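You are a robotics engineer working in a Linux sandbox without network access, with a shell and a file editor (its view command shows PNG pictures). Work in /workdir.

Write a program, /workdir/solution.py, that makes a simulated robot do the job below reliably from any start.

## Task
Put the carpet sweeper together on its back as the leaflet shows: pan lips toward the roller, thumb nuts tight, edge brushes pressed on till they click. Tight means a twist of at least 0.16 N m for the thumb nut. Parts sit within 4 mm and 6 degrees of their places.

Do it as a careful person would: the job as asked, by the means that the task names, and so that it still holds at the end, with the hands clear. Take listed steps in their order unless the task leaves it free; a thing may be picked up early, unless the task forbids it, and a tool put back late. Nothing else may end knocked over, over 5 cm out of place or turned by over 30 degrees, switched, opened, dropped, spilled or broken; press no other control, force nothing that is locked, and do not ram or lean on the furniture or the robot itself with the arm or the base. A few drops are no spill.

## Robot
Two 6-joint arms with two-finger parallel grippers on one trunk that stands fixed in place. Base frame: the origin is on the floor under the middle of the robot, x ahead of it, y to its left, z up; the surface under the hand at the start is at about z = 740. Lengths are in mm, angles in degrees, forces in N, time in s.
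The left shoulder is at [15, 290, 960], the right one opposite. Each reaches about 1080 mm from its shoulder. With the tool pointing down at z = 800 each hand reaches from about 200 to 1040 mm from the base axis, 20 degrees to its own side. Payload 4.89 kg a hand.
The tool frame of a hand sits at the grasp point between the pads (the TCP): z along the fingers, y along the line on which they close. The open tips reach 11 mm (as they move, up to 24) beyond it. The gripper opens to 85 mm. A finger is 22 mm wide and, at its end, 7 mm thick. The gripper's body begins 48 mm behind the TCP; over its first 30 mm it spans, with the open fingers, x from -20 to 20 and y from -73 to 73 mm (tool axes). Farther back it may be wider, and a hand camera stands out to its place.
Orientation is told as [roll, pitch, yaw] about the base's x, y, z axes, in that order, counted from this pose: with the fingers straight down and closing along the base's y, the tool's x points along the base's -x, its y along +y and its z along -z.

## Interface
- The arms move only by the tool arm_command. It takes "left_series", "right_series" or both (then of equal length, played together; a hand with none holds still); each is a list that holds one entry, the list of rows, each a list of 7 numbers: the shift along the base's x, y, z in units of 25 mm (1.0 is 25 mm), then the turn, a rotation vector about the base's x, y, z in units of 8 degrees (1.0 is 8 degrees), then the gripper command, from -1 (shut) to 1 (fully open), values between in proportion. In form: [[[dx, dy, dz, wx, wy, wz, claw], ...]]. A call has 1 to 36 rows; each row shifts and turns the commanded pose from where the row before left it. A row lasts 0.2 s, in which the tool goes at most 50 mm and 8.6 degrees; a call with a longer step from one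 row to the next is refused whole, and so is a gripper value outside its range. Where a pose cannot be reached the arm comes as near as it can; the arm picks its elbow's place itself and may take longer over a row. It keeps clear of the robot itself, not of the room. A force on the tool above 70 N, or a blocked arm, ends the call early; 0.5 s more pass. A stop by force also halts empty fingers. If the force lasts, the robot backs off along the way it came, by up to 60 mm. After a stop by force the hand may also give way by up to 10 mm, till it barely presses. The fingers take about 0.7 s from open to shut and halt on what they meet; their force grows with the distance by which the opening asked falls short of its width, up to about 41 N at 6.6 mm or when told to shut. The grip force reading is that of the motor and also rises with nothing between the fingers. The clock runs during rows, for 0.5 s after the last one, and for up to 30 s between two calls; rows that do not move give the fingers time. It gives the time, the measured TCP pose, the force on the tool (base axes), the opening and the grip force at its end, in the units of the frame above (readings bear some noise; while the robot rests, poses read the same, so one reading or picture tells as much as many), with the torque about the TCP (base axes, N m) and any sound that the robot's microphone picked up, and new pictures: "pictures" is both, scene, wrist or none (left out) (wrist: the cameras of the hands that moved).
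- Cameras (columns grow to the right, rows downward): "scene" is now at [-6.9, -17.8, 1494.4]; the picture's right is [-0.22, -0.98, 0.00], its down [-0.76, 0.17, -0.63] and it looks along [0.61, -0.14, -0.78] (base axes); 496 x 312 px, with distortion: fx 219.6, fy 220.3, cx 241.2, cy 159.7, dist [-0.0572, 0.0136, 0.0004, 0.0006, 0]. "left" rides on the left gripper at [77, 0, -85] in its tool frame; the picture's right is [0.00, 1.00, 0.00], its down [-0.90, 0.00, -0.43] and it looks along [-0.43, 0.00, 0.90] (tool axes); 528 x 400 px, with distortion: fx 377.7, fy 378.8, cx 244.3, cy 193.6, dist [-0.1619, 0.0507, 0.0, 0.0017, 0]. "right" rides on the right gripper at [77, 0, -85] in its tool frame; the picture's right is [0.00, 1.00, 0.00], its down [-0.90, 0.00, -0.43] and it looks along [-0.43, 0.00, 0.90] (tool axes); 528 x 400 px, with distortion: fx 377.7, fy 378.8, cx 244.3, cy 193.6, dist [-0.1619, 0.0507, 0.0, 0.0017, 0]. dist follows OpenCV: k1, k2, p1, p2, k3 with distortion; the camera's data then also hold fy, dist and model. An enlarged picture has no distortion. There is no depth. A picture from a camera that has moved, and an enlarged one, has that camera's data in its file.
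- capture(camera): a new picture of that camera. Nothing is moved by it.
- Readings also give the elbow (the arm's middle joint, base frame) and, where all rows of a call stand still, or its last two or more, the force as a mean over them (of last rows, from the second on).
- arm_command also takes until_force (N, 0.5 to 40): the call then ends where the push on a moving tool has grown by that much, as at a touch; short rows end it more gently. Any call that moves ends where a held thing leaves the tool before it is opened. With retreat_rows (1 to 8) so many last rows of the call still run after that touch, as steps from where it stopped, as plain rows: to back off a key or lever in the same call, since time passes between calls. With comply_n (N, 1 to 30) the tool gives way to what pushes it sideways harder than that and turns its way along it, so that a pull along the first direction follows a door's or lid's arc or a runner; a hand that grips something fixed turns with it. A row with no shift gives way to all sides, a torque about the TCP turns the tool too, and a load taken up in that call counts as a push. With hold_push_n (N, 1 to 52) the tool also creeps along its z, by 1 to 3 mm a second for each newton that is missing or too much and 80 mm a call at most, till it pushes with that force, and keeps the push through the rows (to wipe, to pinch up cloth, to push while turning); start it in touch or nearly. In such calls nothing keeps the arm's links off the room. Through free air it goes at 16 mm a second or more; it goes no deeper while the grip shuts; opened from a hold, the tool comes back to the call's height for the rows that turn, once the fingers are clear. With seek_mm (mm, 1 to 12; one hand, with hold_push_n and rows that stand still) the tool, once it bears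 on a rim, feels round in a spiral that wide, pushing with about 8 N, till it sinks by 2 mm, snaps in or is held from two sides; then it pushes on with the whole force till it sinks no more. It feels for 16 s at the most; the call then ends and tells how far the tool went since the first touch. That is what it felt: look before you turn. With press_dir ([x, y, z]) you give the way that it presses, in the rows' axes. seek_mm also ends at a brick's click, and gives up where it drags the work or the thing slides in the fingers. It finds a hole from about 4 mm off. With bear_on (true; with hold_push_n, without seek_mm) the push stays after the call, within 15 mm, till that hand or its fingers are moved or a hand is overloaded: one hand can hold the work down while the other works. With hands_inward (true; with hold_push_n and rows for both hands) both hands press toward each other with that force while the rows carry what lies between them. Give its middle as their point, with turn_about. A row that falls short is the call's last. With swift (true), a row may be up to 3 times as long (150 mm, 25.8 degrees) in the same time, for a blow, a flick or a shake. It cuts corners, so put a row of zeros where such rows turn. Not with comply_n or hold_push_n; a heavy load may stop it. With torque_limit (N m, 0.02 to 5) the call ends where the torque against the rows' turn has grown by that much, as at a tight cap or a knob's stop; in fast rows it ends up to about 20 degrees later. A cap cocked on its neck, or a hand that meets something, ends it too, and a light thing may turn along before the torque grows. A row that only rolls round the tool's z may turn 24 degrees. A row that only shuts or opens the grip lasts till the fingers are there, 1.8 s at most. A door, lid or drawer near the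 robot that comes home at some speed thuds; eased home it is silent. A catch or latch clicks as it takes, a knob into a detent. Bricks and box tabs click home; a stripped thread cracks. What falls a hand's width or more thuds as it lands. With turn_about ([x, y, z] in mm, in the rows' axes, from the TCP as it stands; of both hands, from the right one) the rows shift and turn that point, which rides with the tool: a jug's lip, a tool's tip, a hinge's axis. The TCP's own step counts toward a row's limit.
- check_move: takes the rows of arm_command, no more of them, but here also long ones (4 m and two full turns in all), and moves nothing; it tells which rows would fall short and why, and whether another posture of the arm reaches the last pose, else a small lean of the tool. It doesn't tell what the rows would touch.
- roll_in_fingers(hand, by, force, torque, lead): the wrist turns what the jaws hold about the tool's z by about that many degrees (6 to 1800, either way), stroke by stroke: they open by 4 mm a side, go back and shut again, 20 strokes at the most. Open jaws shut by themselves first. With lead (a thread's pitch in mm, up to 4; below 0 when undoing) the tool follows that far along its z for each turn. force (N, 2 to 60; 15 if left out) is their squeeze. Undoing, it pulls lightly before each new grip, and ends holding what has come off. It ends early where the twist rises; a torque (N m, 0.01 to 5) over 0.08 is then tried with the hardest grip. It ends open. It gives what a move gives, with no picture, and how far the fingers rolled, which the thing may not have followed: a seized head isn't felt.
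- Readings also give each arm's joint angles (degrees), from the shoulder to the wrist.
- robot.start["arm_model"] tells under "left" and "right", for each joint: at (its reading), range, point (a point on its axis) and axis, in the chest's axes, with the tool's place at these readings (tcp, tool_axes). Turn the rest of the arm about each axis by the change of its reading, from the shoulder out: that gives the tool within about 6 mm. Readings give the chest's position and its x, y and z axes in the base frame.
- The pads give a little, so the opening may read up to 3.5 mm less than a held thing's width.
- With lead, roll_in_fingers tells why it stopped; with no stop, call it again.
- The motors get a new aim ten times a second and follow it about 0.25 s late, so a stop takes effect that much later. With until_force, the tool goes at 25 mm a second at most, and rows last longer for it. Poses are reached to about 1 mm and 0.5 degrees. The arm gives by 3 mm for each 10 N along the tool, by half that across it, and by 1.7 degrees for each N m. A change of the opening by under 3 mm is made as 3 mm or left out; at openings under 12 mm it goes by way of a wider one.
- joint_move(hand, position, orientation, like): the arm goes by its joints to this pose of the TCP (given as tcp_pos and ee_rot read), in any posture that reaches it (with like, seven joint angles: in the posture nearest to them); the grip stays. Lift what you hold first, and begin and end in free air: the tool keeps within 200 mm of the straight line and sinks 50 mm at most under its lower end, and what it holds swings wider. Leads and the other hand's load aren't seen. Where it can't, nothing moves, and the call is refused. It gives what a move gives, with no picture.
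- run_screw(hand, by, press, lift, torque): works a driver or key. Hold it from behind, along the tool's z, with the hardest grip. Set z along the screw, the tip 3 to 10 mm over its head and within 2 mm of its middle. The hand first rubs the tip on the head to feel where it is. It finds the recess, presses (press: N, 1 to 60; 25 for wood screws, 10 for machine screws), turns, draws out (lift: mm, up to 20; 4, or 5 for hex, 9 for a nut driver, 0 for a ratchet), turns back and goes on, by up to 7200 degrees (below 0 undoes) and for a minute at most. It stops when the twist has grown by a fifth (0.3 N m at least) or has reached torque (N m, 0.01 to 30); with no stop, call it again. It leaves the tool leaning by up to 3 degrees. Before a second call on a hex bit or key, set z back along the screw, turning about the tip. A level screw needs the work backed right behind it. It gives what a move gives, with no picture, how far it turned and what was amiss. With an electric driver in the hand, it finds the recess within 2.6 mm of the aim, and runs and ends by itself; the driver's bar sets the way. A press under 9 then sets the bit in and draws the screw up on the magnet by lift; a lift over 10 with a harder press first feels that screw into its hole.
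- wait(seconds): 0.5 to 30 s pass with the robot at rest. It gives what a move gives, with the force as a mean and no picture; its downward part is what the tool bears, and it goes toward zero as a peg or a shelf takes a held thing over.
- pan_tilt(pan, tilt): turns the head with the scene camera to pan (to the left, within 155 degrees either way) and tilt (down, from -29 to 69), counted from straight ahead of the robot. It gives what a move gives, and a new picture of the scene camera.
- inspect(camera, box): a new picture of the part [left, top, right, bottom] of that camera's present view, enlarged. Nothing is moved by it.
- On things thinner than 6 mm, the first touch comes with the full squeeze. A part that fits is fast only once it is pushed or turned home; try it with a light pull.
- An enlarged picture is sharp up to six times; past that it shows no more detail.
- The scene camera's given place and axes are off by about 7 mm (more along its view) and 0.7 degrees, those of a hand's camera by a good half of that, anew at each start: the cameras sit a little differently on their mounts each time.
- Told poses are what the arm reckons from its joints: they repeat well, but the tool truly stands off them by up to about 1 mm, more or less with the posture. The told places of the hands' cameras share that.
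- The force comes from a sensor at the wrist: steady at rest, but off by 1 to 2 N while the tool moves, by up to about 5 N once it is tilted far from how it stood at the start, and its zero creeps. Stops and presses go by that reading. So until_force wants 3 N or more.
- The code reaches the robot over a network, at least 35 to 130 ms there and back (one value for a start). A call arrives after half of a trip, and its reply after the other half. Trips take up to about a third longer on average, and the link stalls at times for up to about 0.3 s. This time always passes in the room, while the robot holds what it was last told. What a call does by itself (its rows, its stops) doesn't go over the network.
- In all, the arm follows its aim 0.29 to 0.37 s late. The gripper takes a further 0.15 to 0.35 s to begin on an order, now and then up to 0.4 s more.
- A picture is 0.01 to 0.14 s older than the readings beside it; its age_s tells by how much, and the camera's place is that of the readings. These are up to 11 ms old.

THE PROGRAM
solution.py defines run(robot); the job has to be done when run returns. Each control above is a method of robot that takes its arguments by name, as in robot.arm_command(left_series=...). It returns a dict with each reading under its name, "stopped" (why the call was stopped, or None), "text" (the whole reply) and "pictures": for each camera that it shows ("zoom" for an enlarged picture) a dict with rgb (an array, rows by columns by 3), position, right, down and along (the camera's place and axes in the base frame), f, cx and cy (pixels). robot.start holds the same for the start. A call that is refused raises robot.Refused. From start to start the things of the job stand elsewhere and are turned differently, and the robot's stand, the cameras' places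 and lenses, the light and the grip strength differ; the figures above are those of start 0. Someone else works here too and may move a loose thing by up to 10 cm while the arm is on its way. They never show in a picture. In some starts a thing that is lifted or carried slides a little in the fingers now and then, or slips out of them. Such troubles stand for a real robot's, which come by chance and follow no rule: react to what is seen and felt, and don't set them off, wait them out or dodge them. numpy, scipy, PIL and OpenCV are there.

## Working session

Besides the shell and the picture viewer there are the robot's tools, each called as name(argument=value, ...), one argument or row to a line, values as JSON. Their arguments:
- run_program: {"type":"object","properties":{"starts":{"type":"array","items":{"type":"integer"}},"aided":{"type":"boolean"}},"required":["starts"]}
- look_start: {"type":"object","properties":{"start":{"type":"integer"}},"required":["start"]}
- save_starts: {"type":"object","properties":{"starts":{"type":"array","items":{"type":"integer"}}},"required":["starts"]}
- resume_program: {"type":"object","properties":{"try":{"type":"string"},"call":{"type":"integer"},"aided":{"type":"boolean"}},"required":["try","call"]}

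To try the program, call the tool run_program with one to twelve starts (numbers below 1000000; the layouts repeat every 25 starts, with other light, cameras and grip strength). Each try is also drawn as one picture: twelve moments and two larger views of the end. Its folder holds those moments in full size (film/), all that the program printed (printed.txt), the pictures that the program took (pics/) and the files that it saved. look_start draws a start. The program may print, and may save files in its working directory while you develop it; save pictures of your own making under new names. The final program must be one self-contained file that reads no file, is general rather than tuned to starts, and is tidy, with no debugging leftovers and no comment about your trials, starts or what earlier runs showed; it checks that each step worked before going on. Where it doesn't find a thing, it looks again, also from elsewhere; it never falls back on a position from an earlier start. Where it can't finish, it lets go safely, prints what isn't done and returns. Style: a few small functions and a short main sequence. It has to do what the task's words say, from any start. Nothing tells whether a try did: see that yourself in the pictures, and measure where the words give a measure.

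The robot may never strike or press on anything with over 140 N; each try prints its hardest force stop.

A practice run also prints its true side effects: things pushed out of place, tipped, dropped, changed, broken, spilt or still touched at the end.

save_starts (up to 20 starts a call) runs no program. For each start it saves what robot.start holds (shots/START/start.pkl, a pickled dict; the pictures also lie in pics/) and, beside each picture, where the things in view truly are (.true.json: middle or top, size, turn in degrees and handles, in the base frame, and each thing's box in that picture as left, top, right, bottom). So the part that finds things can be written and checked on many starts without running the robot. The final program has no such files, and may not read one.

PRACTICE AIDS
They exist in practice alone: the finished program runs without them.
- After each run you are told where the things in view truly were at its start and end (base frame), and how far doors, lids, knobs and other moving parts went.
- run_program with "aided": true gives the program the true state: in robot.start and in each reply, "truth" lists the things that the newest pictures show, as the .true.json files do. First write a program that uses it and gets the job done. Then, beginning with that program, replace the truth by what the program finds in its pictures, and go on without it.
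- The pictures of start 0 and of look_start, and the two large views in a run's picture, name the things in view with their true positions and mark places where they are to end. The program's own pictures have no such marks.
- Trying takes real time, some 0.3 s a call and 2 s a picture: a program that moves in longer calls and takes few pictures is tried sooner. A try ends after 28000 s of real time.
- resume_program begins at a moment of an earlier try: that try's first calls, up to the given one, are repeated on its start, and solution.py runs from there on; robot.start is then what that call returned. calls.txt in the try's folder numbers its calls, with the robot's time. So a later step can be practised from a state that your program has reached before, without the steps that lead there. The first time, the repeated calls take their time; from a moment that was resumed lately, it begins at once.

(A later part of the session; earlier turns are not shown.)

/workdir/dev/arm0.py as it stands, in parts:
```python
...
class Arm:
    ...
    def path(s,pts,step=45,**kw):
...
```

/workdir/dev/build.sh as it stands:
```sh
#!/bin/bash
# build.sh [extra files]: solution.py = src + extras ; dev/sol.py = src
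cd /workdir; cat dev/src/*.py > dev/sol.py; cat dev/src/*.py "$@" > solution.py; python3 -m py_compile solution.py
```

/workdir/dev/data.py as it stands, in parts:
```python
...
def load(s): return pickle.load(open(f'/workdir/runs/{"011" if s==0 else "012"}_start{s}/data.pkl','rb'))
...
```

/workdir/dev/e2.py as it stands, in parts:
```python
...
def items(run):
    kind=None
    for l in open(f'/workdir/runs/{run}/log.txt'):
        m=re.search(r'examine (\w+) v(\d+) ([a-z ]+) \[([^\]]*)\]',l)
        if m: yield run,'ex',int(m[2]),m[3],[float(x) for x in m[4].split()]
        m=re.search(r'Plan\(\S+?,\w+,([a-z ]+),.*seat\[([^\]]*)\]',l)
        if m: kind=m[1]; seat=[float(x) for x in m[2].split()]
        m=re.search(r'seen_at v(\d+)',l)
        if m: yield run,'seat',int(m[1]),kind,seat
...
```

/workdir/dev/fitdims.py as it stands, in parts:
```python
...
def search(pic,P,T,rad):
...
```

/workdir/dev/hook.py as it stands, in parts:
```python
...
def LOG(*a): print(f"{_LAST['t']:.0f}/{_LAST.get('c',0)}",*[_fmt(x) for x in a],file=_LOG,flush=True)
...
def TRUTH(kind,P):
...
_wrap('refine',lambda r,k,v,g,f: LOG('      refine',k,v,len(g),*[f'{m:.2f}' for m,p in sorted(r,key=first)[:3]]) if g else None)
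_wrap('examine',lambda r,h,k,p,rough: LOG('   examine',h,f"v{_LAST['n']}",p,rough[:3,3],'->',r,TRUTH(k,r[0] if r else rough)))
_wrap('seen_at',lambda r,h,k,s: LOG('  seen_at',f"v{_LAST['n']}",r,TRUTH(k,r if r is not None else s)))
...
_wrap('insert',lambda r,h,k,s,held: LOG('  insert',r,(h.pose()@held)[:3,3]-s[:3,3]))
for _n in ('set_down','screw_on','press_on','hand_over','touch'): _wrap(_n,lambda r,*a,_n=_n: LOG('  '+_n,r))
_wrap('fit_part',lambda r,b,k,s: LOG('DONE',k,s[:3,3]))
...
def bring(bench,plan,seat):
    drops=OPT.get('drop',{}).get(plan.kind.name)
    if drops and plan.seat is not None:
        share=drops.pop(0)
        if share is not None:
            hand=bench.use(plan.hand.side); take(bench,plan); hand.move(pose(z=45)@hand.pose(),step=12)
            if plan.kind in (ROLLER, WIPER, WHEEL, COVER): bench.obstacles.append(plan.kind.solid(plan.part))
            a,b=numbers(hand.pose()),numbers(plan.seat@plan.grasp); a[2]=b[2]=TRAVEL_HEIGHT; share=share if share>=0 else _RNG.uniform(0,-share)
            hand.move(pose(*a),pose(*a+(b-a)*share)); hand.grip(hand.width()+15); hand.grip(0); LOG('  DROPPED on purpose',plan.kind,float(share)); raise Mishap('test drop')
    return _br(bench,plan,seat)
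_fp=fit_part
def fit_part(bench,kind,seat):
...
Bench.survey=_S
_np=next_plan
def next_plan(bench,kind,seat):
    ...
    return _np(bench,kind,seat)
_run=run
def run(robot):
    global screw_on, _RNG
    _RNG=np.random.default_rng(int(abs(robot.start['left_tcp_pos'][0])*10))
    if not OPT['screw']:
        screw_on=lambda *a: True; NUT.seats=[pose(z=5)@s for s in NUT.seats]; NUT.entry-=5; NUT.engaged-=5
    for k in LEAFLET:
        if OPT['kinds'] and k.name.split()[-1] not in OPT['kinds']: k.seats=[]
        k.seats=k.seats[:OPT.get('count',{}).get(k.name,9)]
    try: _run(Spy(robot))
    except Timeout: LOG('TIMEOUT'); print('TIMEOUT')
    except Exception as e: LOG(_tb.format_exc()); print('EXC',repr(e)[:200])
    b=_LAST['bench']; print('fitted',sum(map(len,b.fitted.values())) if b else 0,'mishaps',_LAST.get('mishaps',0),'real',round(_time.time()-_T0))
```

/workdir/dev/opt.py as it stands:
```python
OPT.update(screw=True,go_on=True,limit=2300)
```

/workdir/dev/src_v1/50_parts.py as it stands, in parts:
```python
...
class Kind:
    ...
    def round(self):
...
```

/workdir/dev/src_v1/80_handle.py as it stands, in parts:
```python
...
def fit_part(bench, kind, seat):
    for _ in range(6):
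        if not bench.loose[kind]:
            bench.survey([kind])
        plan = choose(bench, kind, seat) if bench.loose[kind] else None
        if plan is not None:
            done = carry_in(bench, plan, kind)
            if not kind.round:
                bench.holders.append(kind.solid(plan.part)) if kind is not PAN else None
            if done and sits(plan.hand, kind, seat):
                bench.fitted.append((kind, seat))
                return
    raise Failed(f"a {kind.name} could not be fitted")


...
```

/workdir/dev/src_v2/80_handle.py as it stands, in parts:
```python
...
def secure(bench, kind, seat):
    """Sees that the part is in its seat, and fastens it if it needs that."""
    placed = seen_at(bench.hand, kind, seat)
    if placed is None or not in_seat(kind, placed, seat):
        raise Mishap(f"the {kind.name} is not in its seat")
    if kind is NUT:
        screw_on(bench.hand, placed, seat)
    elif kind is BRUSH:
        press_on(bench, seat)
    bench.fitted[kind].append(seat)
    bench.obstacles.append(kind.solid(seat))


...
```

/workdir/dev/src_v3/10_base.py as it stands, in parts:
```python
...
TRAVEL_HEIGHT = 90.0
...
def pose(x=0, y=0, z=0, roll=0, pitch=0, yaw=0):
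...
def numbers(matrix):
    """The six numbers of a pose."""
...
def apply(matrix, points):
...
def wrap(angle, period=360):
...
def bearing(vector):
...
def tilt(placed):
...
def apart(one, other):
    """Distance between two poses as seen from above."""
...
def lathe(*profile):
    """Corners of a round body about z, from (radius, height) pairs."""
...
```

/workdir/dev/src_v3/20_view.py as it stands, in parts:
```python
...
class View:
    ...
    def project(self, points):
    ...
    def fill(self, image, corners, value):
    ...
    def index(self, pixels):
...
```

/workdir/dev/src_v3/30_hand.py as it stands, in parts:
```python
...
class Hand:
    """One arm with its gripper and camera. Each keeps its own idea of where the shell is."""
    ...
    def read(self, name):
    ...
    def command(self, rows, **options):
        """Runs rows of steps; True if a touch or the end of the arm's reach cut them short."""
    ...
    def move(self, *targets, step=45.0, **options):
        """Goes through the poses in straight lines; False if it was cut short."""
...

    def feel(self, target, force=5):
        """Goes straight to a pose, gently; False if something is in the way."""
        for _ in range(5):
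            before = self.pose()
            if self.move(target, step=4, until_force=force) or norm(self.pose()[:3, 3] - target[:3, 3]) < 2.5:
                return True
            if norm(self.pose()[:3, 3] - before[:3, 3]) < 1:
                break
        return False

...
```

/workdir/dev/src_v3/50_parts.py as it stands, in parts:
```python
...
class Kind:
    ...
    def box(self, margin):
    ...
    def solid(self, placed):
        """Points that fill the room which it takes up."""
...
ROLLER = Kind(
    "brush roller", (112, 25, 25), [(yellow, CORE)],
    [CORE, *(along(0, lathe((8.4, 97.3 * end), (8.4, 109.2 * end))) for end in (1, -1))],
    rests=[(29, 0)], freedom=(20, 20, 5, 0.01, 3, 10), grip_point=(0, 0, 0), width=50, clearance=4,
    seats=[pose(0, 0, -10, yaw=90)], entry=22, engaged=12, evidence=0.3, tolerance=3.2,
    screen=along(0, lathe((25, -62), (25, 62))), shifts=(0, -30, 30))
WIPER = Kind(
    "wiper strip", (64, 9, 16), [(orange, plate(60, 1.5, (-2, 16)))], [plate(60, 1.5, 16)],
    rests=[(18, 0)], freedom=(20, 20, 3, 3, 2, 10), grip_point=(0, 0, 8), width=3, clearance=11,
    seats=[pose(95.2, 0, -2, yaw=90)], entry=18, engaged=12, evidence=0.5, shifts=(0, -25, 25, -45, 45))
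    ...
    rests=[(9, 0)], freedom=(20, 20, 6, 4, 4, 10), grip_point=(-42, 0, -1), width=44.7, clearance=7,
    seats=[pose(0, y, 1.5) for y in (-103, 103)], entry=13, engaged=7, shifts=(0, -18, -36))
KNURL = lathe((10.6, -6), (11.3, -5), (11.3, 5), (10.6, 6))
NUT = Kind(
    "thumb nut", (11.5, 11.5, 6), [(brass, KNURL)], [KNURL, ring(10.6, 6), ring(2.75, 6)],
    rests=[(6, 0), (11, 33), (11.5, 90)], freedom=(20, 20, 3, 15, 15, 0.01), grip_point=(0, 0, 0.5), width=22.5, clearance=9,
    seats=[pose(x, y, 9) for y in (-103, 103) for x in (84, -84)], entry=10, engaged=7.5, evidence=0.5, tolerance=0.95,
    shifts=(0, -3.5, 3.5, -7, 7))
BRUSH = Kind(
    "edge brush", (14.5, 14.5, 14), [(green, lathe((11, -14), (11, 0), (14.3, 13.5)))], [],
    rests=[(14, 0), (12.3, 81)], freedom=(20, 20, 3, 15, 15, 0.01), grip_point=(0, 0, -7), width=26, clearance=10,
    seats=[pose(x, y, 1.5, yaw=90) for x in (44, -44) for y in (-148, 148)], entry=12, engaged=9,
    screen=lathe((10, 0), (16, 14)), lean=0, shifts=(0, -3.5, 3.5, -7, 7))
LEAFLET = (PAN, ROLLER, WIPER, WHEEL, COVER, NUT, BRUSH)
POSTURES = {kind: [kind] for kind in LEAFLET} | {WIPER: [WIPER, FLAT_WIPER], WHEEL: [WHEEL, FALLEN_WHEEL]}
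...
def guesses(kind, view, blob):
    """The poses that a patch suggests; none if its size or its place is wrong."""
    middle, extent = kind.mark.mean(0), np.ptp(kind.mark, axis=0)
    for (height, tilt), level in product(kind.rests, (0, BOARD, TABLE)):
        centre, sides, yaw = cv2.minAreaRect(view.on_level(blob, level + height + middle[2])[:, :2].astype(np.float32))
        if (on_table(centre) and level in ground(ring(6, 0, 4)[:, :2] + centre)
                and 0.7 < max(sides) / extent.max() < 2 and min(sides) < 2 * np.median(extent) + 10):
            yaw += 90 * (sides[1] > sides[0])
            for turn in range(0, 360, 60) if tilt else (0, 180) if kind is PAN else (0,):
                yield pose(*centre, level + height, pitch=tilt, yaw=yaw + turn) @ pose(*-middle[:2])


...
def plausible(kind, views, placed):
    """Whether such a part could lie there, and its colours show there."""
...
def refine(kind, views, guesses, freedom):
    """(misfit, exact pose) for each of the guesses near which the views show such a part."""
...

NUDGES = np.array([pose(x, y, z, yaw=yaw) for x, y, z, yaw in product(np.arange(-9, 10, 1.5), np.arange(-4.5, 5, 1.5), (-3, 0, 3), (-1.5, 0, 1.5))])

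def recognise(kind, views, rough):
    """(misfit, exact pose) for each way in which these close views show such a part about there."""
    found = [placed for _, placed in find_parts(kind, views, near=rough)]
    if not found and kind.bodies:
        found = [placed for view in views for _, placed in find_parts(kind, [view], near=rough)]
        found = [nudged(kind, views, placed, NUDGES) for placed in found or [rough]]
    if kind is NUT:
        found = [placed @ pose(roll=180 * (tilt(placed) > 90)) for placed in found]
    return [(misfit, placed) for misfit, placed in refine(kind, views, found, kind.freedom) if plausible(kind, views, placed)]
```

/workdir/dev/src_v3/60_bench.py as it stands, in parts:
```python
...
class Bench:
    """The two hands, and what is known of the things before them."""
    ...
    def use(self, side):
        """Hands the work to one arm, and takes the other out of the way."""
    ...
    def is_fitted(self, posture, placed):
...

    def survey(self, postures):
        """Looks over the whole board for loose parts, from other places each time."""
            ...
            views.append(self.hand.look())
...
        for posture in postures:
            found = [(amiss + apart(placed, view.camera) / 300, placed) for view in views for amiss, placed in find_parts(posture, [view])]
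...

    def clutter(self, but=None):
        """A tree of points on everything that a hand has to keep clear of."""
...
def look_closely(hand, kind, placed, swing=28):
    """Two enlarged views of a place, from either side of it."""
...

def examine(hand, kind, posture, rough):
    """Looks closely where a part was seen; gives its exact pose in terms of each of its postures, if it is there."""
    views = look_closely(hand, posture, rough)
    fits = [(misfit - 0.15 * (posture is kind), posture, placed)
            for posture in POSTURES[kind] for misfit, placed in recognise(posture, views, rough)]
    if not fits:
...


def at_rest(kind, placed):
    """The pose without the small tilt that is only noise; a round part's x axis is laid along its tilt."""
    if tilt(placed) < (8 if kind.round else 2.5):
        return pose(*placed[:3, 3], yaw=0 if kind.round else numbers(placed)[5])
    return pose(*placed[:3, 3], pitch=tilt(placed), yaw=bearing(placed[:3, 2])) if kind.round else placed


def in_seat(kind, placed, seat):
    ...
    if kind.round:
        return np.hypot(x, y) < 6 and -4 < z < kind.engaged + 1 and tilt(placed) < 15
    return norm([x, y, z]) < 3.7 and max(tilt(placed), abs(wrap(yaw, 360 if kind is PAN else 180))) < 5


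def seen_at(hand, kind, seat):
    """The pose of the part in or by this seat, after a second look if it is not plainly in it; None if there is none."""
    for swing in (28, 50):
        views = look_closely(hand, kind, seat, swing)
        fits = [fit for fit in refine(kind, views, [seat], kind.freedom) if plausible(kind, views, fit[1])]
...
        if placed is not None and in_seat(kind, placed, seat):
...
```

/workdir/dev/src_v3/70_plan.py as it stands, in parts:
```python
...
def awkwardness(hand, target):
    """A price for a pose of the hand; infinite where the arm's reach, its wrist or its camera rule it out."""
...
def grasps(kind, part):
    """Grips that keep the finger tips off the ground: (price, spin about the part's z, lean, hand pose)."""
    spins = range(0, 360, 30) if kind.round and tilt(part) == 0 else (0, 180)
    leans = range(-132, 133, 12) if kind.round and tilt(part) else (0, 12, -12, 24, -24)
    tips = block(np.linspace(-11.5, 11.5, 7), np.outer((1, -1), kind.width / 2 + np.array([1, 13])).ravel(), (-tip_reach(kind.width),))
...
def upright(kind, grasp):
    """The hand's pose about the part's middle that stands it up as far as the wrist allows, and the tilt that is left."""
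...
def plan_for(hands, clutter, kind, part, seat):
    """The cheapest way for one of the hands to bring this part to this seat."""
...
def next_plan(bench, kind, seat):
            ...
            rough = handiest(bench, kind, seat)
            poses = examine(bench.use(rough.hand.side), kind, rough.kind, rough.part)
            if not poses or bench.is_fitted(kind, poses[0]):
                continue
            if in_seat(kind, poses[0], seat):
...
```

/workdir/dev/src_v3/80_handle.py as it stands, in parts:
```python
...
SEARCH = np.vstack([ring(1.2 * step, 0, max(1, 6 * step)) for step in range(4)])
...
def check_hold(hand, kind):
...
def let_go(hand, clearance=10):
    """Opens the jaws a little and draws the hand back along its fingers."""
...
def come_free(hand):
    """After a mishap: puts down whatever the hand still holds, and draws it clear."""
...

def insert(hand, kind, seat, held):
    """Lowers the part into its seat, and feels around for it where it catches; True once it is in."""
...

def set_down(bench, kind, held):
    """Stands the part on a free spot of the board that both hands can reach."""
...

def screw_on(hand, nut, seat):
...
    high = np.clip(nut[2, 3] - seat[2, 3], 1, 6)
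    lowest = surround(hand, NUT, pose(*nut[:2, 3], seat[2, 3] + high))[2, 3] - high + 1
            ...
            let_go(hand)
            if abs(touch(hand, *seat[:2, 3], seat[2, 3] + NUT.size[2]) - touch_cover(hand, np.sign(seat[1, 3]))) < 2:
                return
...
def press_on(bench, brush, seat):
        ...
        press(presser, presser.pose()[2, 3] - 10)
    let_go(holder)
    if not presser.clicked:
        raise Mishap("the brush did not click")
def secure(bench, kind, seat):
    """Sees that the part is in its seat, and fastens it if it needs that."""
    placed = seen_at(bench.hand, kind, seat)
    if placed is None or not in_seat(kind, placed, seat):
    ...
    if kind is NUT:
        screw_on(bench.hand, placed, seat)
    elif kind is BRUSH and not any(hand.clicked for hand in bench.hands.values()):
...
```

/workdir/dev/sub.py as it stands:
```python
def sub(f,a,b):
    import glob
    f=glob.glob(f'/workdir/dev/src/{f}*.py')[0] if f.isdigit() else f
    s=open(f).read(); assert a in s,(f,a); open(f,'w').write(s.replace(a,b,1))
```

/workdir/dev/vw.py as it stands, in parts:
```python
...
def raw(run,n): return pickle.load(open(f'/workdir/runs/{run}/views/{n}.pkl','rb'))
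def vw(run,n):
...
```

```bash
cd /workdir/dev; python3 - <<'E'
from sub import sub
sub('30','''    def feel(self, target, force=5):''','''    def feel(self, target, force=5, step=4):''')
sub('30','''self.move(target, step=4, until_force=force)''','''self.move(target, step=step, until_force=force)''')
s=open('src/80_handle.py').read()
a=s.index('def insert'); b=s.index('def set_down')
s=s[:a]+'''def lower(hand, kind, seat, held, height):
    """Lowers the part from that height over a seat till it touches; gives how high it is then."""
    target = seat @ inv(held)
    hand.move(pose(z=height) @ target, step=10)
    hand.feel(pose(z=-1.5) @ target)
    check_hold(hand, kind)
    return (hand.pose() @ held)[2, 3] - seat[2, 3]


def ease_home(hand):
    """A strip that has caught with one end dips into the slot with the other: slides it till that meets the slot's end."""
    hand.feel(pose(z=-9) @ hand.pose(), force=10, step=2)
    start = pose(z=2.5) @ hand.pose()
    hand.move(start)
    for way in (1, -1):
        if not hand.move(pose(y=10 * way) @ start, step=1.2, until_force=4):
            hand.feel(pose(0, -3.2 * way, -14) @ hand.pose(), force=10, step=2)
            return


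def insert(hand, kind, seat, held):
    """Lowers the part into its seat, and feels around for it where it catches; True once it is in.

    A part with a hole is first set on its pin off centre, which tells just how low it hangs in the fingers.
    """
    height = kind.entry + 6
    if kind.round:
        beside = pose(*5.5 * hand.pose()[:3, 1]) @ seat
        error = np.clip(lower(hand, kind, beside, held, height + 3) - kind.entry, -4, 9)
        seat, height = pose(z=error) @ seat, kind.entry
    for offset in SEARCH:
        height = lower(hand, kind, pose(*offset) @ seat, held, height + 3)
        if height < kind.engaged:
            if kind is WIPER and height > 4:
                ease_home(hand)
            return True
    return False


'''+s[b:]
open('src/80_handle.py','w').write(s)
sub('80','''def screw_on(hand, nut, seat):
    """Runs the nut down its stud till it takes the full torque, and feels that it is down on the cover."""
''','''def screw_on(bench, nut, seat):
    """Runs the nut down its stud till it takes the full torque, and feels that it is down on the cover."""
    hand = min(bench.hands.values(), key=lambda hand: awkwardness(hand, seat) + 30 * (hand is not bench.hand))
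    bench.use(hand.side)
''')
sub('80','''np.sign(seat[1, 3]))) < 2:''','''np.sign(seat[1, 3]))) < 1.3:''')
sub('80','''screw_on(bench.hand, placed, seat)''','''screw_on(bench, placed, seat)''')
sub('80','''    let_go(holder)
    if not presser''','''    holder.command([np.zeros(6)] * 3, hold_push_n=2)
    let_go(holder)
    if not presser''')
sub('50','entry=10, engaged=7.5,','entry=9.3, engaged=7.3,')
sub('50','entry=12, engaged=9,','entry=11, engaged=6.5,')
sub('50','entry=13, engaged=7,','entry=13, engaged=8.5,')
sub('50','entry=22, engaged=12,','entry=22, engaged=12.5,')
sub('50','rests=[(14, 0), (12.3, 81)]','rests=[(14, 0), (12.3, 81), (14, 180)]')
sub('50','for turn in range(0, 360, 60) if tilt else','for turn in range(0, 360, 60) if tilt % 180 else')
sub('60','-4 < z < kind.engaged + 1 and','-4 < z < 8.5 and')
sub('60','''    if tilt(placed) < (8 if kind.round else 2.5):
        return pose(*placed[:3, 3], yaw=0 if kind.round else numbers(placed)[5])
    return pose(*placed[:3, 3], pitch=tilt(placed), yaw=bearing(placed[:3, 2])) if kind.round else placed''','''    if not kind.round:
        return placed if tilt(placed) > 2.5 else pose(*placed[:3, 3], yaw=numbers(placed)[5])
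    if abs(wrap(tilt(placed), 180)) < 8:
        return pose(*placed[:3, 3], pitch=180 * (tilt(placed) > 90))
    return pose(*placed[:3, 3], pitch=tilt(placed), yaw=bearing(placed[:3, 2]))''')
sub('70','''    spins = range(0, 360, 30) if kind.round and tilt(part) == 0 else (0, 180)
    leans = range(-132, 133, 12) if kind.round and tilt(part) else (0, 12, -12, 24, -24)''','''    spins = range(0, 360, 30) if kind.round and tilt(part) % 180 == 0 else (0, 180)
    leans = range(-180, 180, 12) if kind.round and tilt(part) else (0, 12, -12, 24, -24)''')
sub('hook.py','''    if not OPT['screw']:
        screw_on=lambda *a: True; NUT.seats=[pose(z=5)@s for s in NUT.seats]; NUT.entry-=5; NUT.engaged-=5''','''    if OPT['screw'] is not True:
        _so=screw_on
        def screw_on(b,nut,seat):
            if OPT['screw']=='flipped' and _re.search('tilt1[0-9][0-9]',TRUTH(NUT,nut)) and not _LAST.get('flipped'): _LAST['flipped']=1; LOG('FLIPPED NUT'); _so(b,nut,seat)''')
sub('hook.py','''_fp=fit_part''','''_ins=insert
def insert(hand,kind,seat,held):
    off=OPT.get('off',{}).get(kind.name)
    if off:
        d=np.array(off)*_RNG.choice([-1,1],2)*_RNG.uniform(.6,1,2); LOG('  OFFSET on purpose',d); seat=pose(*d)@seat
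    return _ins(hand,kind,seat,held)
_mv=Hand.move
def _move(self,*t,**k):
    r=_mv(self,*t,**k); e=self.pose()[:3,3]-t[-1][:3,3]
    if r and norm(e)>2.5 and 'hold_push_n' not in k: LOG('      AIM off',self,e,'F',self.read('wrist_force'))
    return r
Hand.move=_move
_fp=fit_part''')
sub('hook.py',"'hand_over','touch')","'hand_over','touch','ease_home')")
E
cd ..; dev/build.sh dev/hook.py dev/opt.py
cat > dev/t13.py <<'E'
from vw import *
import time
run='018_start9'
for n,r in [(172,(87,-156,-31)),(182,(93,-159,-41)),(192,(93,-159,-41)),(210,(93,-152,-41)),(114,(-192,-70,-31)),(128,(-173,-9,-30)),(130,(44,-148,2))]:
    views=[vw(run,n-1),vw(run,n)]
    print(n,*[f'{m:.2f}{p[:3,3]}t{tilt(p):.0f}' for m,p in sorted(recognise(BRUSH,views,pose(*r)),key=first)[:4]])
class R: start=pickle.load(open('/workdir/shots/9/start.pkl','rb'))
b=Bench(R,raw(run,100)['frame'])
for k in LEAFLET:
    for s in k.seats[:3]: b.obstacles.append(k.solid(s))
for P in (pose(87,-156,-30,pitch=178),pose(-150,0,-30,pitch=178),pose(-150,0,-30,pitch=100)):
    t=time.time(); p=plan_for(b.hands.values(),b.clutter(but=P),BRUSH,P,BRUSH.seats[3])
    print(round(p.cost,1),p.hand.side,numbers(p.part@p.grasp),upright(BRUSH,p.grasp)[1],numbers(upright(BRUSH,p.grasp)[0]),round(time.time()-t,2))
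E
python3 dev/t13.py
```

```text
172 0.94[  86.8 -156.2  -31.8]t14 1.21[  87.2 -155.1  -25.6]t169 1.66[  86.7 -155.8  -28.6]t92 1.66[  87.4 -154.9  -26.1]t95
182 0.70[  43.2 -146.4   13.5]t164 0.79[  88.  -156.4  -33.9]t14 0.95[  88.1 -155.1  -26.8]t169 1.60[  87.6 -156.1  -30.5]t89
192 0.35[  43.8 -147.     1.1]t1 0.90[  87.  -155.6  -34.2]t9 1.12[  88.  -155.3  -27.9]t177 1.46[  42.9 -146.     9. ]t85
210 0.64[  88.3 -155.4  -27.9]t173 0.85[  88.1 -156.4  -35.3]t11 1.25[  93.1 -155.7  -40.3]t24 1.47[  87.8 -156.3  -31.1]t91
114 0.31[-191.9  -69.6  -31.5]t1 0.88[-192.2  -69.4  -22.8]t172 1.19[-186.9  -69.7  -31.5]t37 1.60[-192.7  -69.2  -26.3]t89
128 0.35[-172.6   -9.8  -31.7]t1 0.96[-172.8   -9.8  -23.2]t173 1.68[-173.   -10.3  -27.2]t91 1.71[-171.5   -9.4  -26.6]t89
130 1.21[  84.8 -155.3  -27.4]t70 1.21[  84.7 -155.3  -27.2]t71 1.34[  83.7 -155.1  -26.8]t153 1.39[  80.9 -154.3  -26.7]t110
603.7 right [  96.8 -172.9  -14.8    0.    48.   -60. ] 107.99999999999997 [ -8.4   0.   23.3   0.  -24.    0. ] 0.33
566.6 left [-157.4   12.9   -9.6   -0.    48.   120. ] 108.0 [-14.8   0.   20.4   0.  -24.    0. ] 0.4
268.8 left [-144.     0.   -13.5    0.    40.     0. ] 35.99999999999999 [-12.3   0.   12.6   0.  -24.    0. ] 0.06
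```

```bash
cd /workdir; cat > dev/t14.py <<'E'
from vw import *
import re,glob,os
def rough(v,P):
    pts=apply(pose(*P[:3,3]+14*np.sign(P[2,2])*P[:3,2]),lathe((6,0),(8,0)))
    px=v.project(pts); g=np.log(v.smooth[...,1]+3)[v.index(px)]
    return np.median(abs(np.diff(g)))
run='018_start9'
for n in (172,182,192,210,220,202):
    views=[vw(run,n-1),vw(run,n)]
    print(n,[[round(float(rough(v,P)),3) for v in views] for P in (pose(88,-155.5,-28,pitch=178),pose(88,-156.4,-34,roll=10,pitch=9,yaw=150))])
o=[]
for r in sorted(glob.glob('/workdir/runs/01[68]*')):
    run=os.path.basename(r); q=[]
    for l in open(r+'/log.txt'):
        m=re.search(r'examine \w+ v(\d+) edge brush .*-> \(\[([^\]]*)\]',l)
        if m:
            P=pose(*map(float,m[2].split())); n=int(m[1])
            if tilt(P)<8 and P[0,3]<60: q.append(round(float(np.mean([rough(vw(run,k),P) for k in (n-1,n)])),3))
    print(run,q)
E
python3 dev/t14.py
```

```text
172 [[0.021, 0.02], [0.034, 0.027]]
182 [[0.019, 0.027], [0.028, 0.031]]
192 [[0.02, 0.028], [0.031, 0.039]]
210 [[0.015, 0.018], [0.024, 0.025]]
220 [[0.015, 0.016], [0.028, 0.034]]
202 [[0.016, 0.027], [0.019, 0.063]]
016_start1 [0.281, 0.288, 0.272, 0.338]
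016_start10 []
016_start14 [0.267, 0.294, 0.343, 0.238]
016_start27 [0.282, 0.324, 0.351, 0.362]
016_start36 [0.345, 0.246, 0.315, 0.352]
016_start5 []
016_start6 []
016_start9 []
018_start10 [0.383, 0.302, 0.336, 0.321]
018_start14 [0.265, 0.264, 0.355, 0.214]
018_start18 [0.216, 0.282, 0.243, 0.272, 0.248]
018_start3 [0.296, 0.248, 0.269, 0.348]
018_start5 [0.317, 0.261, 0.272, 0.295]
018_start6 [0.279, 0.191, 0.256, 0.278]
018_start8 [0.283, 0.274, 0.323, 0.28]
018_start9 [0.382, 0.249, 0.365, 0.295, 0.276, 0.425, 0.32]
```

```bash
cd /workdir/dev; python3 - <<'E'
from sub import sub
sub('50','''NUDGES = np''','''def bristly(views, placed):
    """Whether the upper end of a standing brush is speckled, as the bristles are and the hub is not."""
    points = lathe((6, 0), (8, 0)) + apply(placed, [0, 0, BRUSH.size[2] * np.sign(placed[2, 2])])
    return np.mean([np.median(abs(np.diff(view.lightness[view.index(view.project(points))]))) for view in views]) > 0.11


NUDGES = np''')
sub('50','''    return [(misfit, placed) for misfit, placed in refine(kind, views, found, kind.freedom) if''','''    if kind is BRUSH:
        found = [placed for placed in found if abs(placed[2, 2]) < 0.8 or bristly(views, placed) == (placed[2, 2] > 0)]
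    return [(misfit, placed) for misfit, placed in refine(kind, views, found, kind.freedom) if''')
sub('60','''    def survey(self, postures):''','''    def blank(self, views, kinds):
        """Takes the fitted parts of these kinds out of the views."""
        for view, kind in product(views, kinds):
            for seat in self.fitted[kind]:
                view.fill(view.clear, apply(seat, 1.15 * kind.mark if kind.round else kind.box(1)), 0)
        return views

    def survey(self, postures):''')
sub('60','''        for view, kind in product(views, (ROLLER, WIPER, postures[0])):
            for seat in self.fitted[kind]:
                view.fill(view.clear, apply(seat, kind.box(1)), 0)
''','''        self.blank(views, (ROLLER, WIPER, postures[0]))
''')
sub('60','''def examine(hand, kind, posture, rough):''','''def examine(bench, kind, posture, rough):''')
sub('60','''    views = look_closely(hand, posture, rough)
    fits = [(misfit - 0.15 * (posture is kind), posture, placed)
            for posture in POSTURES[kind] for misfit, placed in recognise(posture, views, rough)]''','''    views = bench.blank(look_closely(bench.hand, posture, rough), [kind] * kind.round)
    fits = [(misfit - 0.15 * (posture is kind), posture, placed) for posture in POSTURES[kind]
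            for misfit, placed in recognise(posture, views, rough) if not bench.is_fitted(kind, placed)]''')
sub('60','''def seen_at(hand, kind, seat):''','''def seen_at(bench, kind, seat):''')
sub('60','''        views = look_closely(hand, kind, seat, swing)
        fits = [fit for fit in refine(kind, views, [seat], kind.freedom) if plausible(kind, views, fit[1])]
        _, placed = min(fits + recognise(kind, views, seat), key=first, default=(None, None))''','''        views = look_closely(bench.hand, kind, seat, swing)
        fits = [fit for fit in refine(kind, views, [seat], kind.freedom) if plausible(kind, views, fit[1])]
        fits = [fit for fit in fits + recognise(kind, views, seat) if apart(fit[1], seat) < 18]
        _, placed = min(fits, key=first, default=(None, None))''')
sub('70','''            poses = examine(bench.use(rough.hand.side), kind, rough.kind, rough.part)
            if not poses or bench.is_fitted(kind, poses[0]):''','''            bench.use(rough.hand.side)
            poses = examine(bench, kind, rough.kind, rough.part)
            if not poses:''')
sub('80','seen_at(bench.hand, kind, seat)','seen_at(bench, kind, seat)')
s=open('hook.py').read()
s=s.replace("lambda r,h,k,p,rough: LOG('   examine',h,","lambda r,b,k,p,rough: LOG('   examine',b.hand,")
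a=s.index('_np=next_plan'); b=s.index('_run=run'); s=s[:a]+s[b:]
s=s.replace("""            a,b=numbers(hand.pose()),numbers(plan.seat@plan.grasp); a[2]=b[2]=TRAVEL_HEIGHT; share=share if share>=0 else _RNG.uniform(0,-share)
            hand.move(pose(*a),pose(*a+(b-a)*share)); hand.grip""","""            a,b=numbers(hand.pose()),numbers(plan.seat@plan.grasp); a[2]=b[2]=TRAVEL_HEIGHT; share=_RNG.uniform(-.4,1)*share
            if share>0: hand.move(pose(*a),pose(*a+(b-a)*min(.8,share/norm((b-a)[:2]))))
            else: hand.move(hand.pose()@pose(pitch=_RNG.uniform(-8,8)))
            hand.grip""")
s=s.replace("    if OPT['screw'] is not True:","    OPT.update(OPT.get('by_start',{}).get(round(robot.start['left_tcp_pos'][0],1),{}))\n    if OPT['screw'] is not True:")
s=s.replace("int(abs(robot.start['left_tcp_pos'][0])*10))","int(_time.time()*1000))")
s+='''
_fr=fit_part
def fit_part(bench,kind,seat):
    if kind.name in OPT.get('drops',{}): OPT['drop']={kind.name:[100]*OPT['drops'][kind.name]}
    _LAST['deadline']=_LAST['t']+OPT.get('per_part',9e9)
    try: _fr(bench,kind,seat)
    except Skip:
        LOG('FAILED gave up',kind); print('GAVE UP',kind.name); _LAST['deadline']=9e9
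        for h in bench.hands.values(): come_free(h)
class Skip(BaseException): pass
_ha=handiest
def handiest(*a):
    if _LAST['t']>_LAST['deadline']: raise Skip()
    return _ha(*a)
'''
open('hook.py','w').write(s)
E
cat > mkopt.py <<'E'
import pickle
def mk(base,per):
    key=lambda s: round(pickle.load(open(f'/workdir/shots/{s}/start.pkl','rb'))['left_tcp_pos'][0],1)
    by={key(s):o for ss,o in per for s in ss}; assert len(by)==sum(len(ss) for ss,o in per)
    open('/workdir/dev/opt.py','w').write(f'OPT.update({dict(base,by_start=by)!r})\n'); print([s for ss,o in per for s in ss])
E
python3 - <<'E'
from mkopt import mk
mk(dict(screw='flipped',go_on=True,limit=1500,per_part=400),[
 ((0,4,11),dict(kinds=['pan','roller','strip'],drops={'dust pan':2,'brush roller':2,'wiper strip':1},off={'wiper strip':(0,2.6)})),
 ((2,12,17,19),dict(kinds=['wheel','strip'],drops={'wheel':1},off={'wiper strip':(0,2.6)})),
 ((1,16),dict(kinds=['cover','nut'],drops={'axle cover':2,'thumb nut':2})),
 ((7,13,15),dict(kinds=['cover','brush'],drops={'axle cover':1,'edge brush':2}))])
E
cd ..; dev/build.sh dev/hook.py dev/opt.py; python3 dev/t13.py | head -7
```

```text
[0, 4, 11, 2, 12, 17, 19, 1, 16, 7, 13, 15]
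172 1.21[  87.2 -155.1  -25.6]t169 1.66[  86.7 -155.8  -28.6]t92 1.66[  87.4 -154.9  -26.1]t95 1.68[  86.9 -156.   -28.9]t88
182 0.95[  88.1 -155.1  -26.8]t169 1.60[  87.6 -156.1  -30.5]t89 1.60[  87.7 -156.   -30.6]t89 1.63[  44.  -148.5    6.3]t95
192 0.35[  43.8 -147.     1.1]t1 1.12[  88.  -155.3  -27.9]t177 1.46[  42.9 -146.     9. ]t85 1.59[  44.5 -146.4    9. ]t101
210 0.64[  88.3 -155.4  -27.9]t173 1.25[  93.1 -155.7  -40.3]t24 1.47[  87.8 -156.3  -31.1]t91 1.47[  87.8 -156.3  -31.1]t91
114 0.31[-191.9  -69.6  -31.5]t1 1.19[-186.9  -69.7  -31.5]t37 1.60[-192.7  -69.2  -26.3]t89 1.77[-191.7  -70.1  -27.9]t92
128 0.35[-172.6   -9.8  -31.7]t1 1.68[-173.   -10.3  -27.2]t91 1.71[-171.5   -9.4  -26.6]t89 1.81[-172.6   -9.4  -28.3]t88
130 1.21[  84.8 -155.3  -27.4]t70 1.21[  84.7 -155.3  -27.2]t71 1.34[  83.7 -155.1  -26.8]t153 1.39[  80.9 -154.3  -26.7]t110
```

```bash
cd /workdir/dev; python3 -c "
from sub import sub
sub('60','abs(wrap(tilt(placed), 180)) < 8:','abs(wrap(tilt(placed), 180)) < 13:')"; cd ..; dev/build.sh dev/hook.py dev/opt.py
```

```text
(no output)
```

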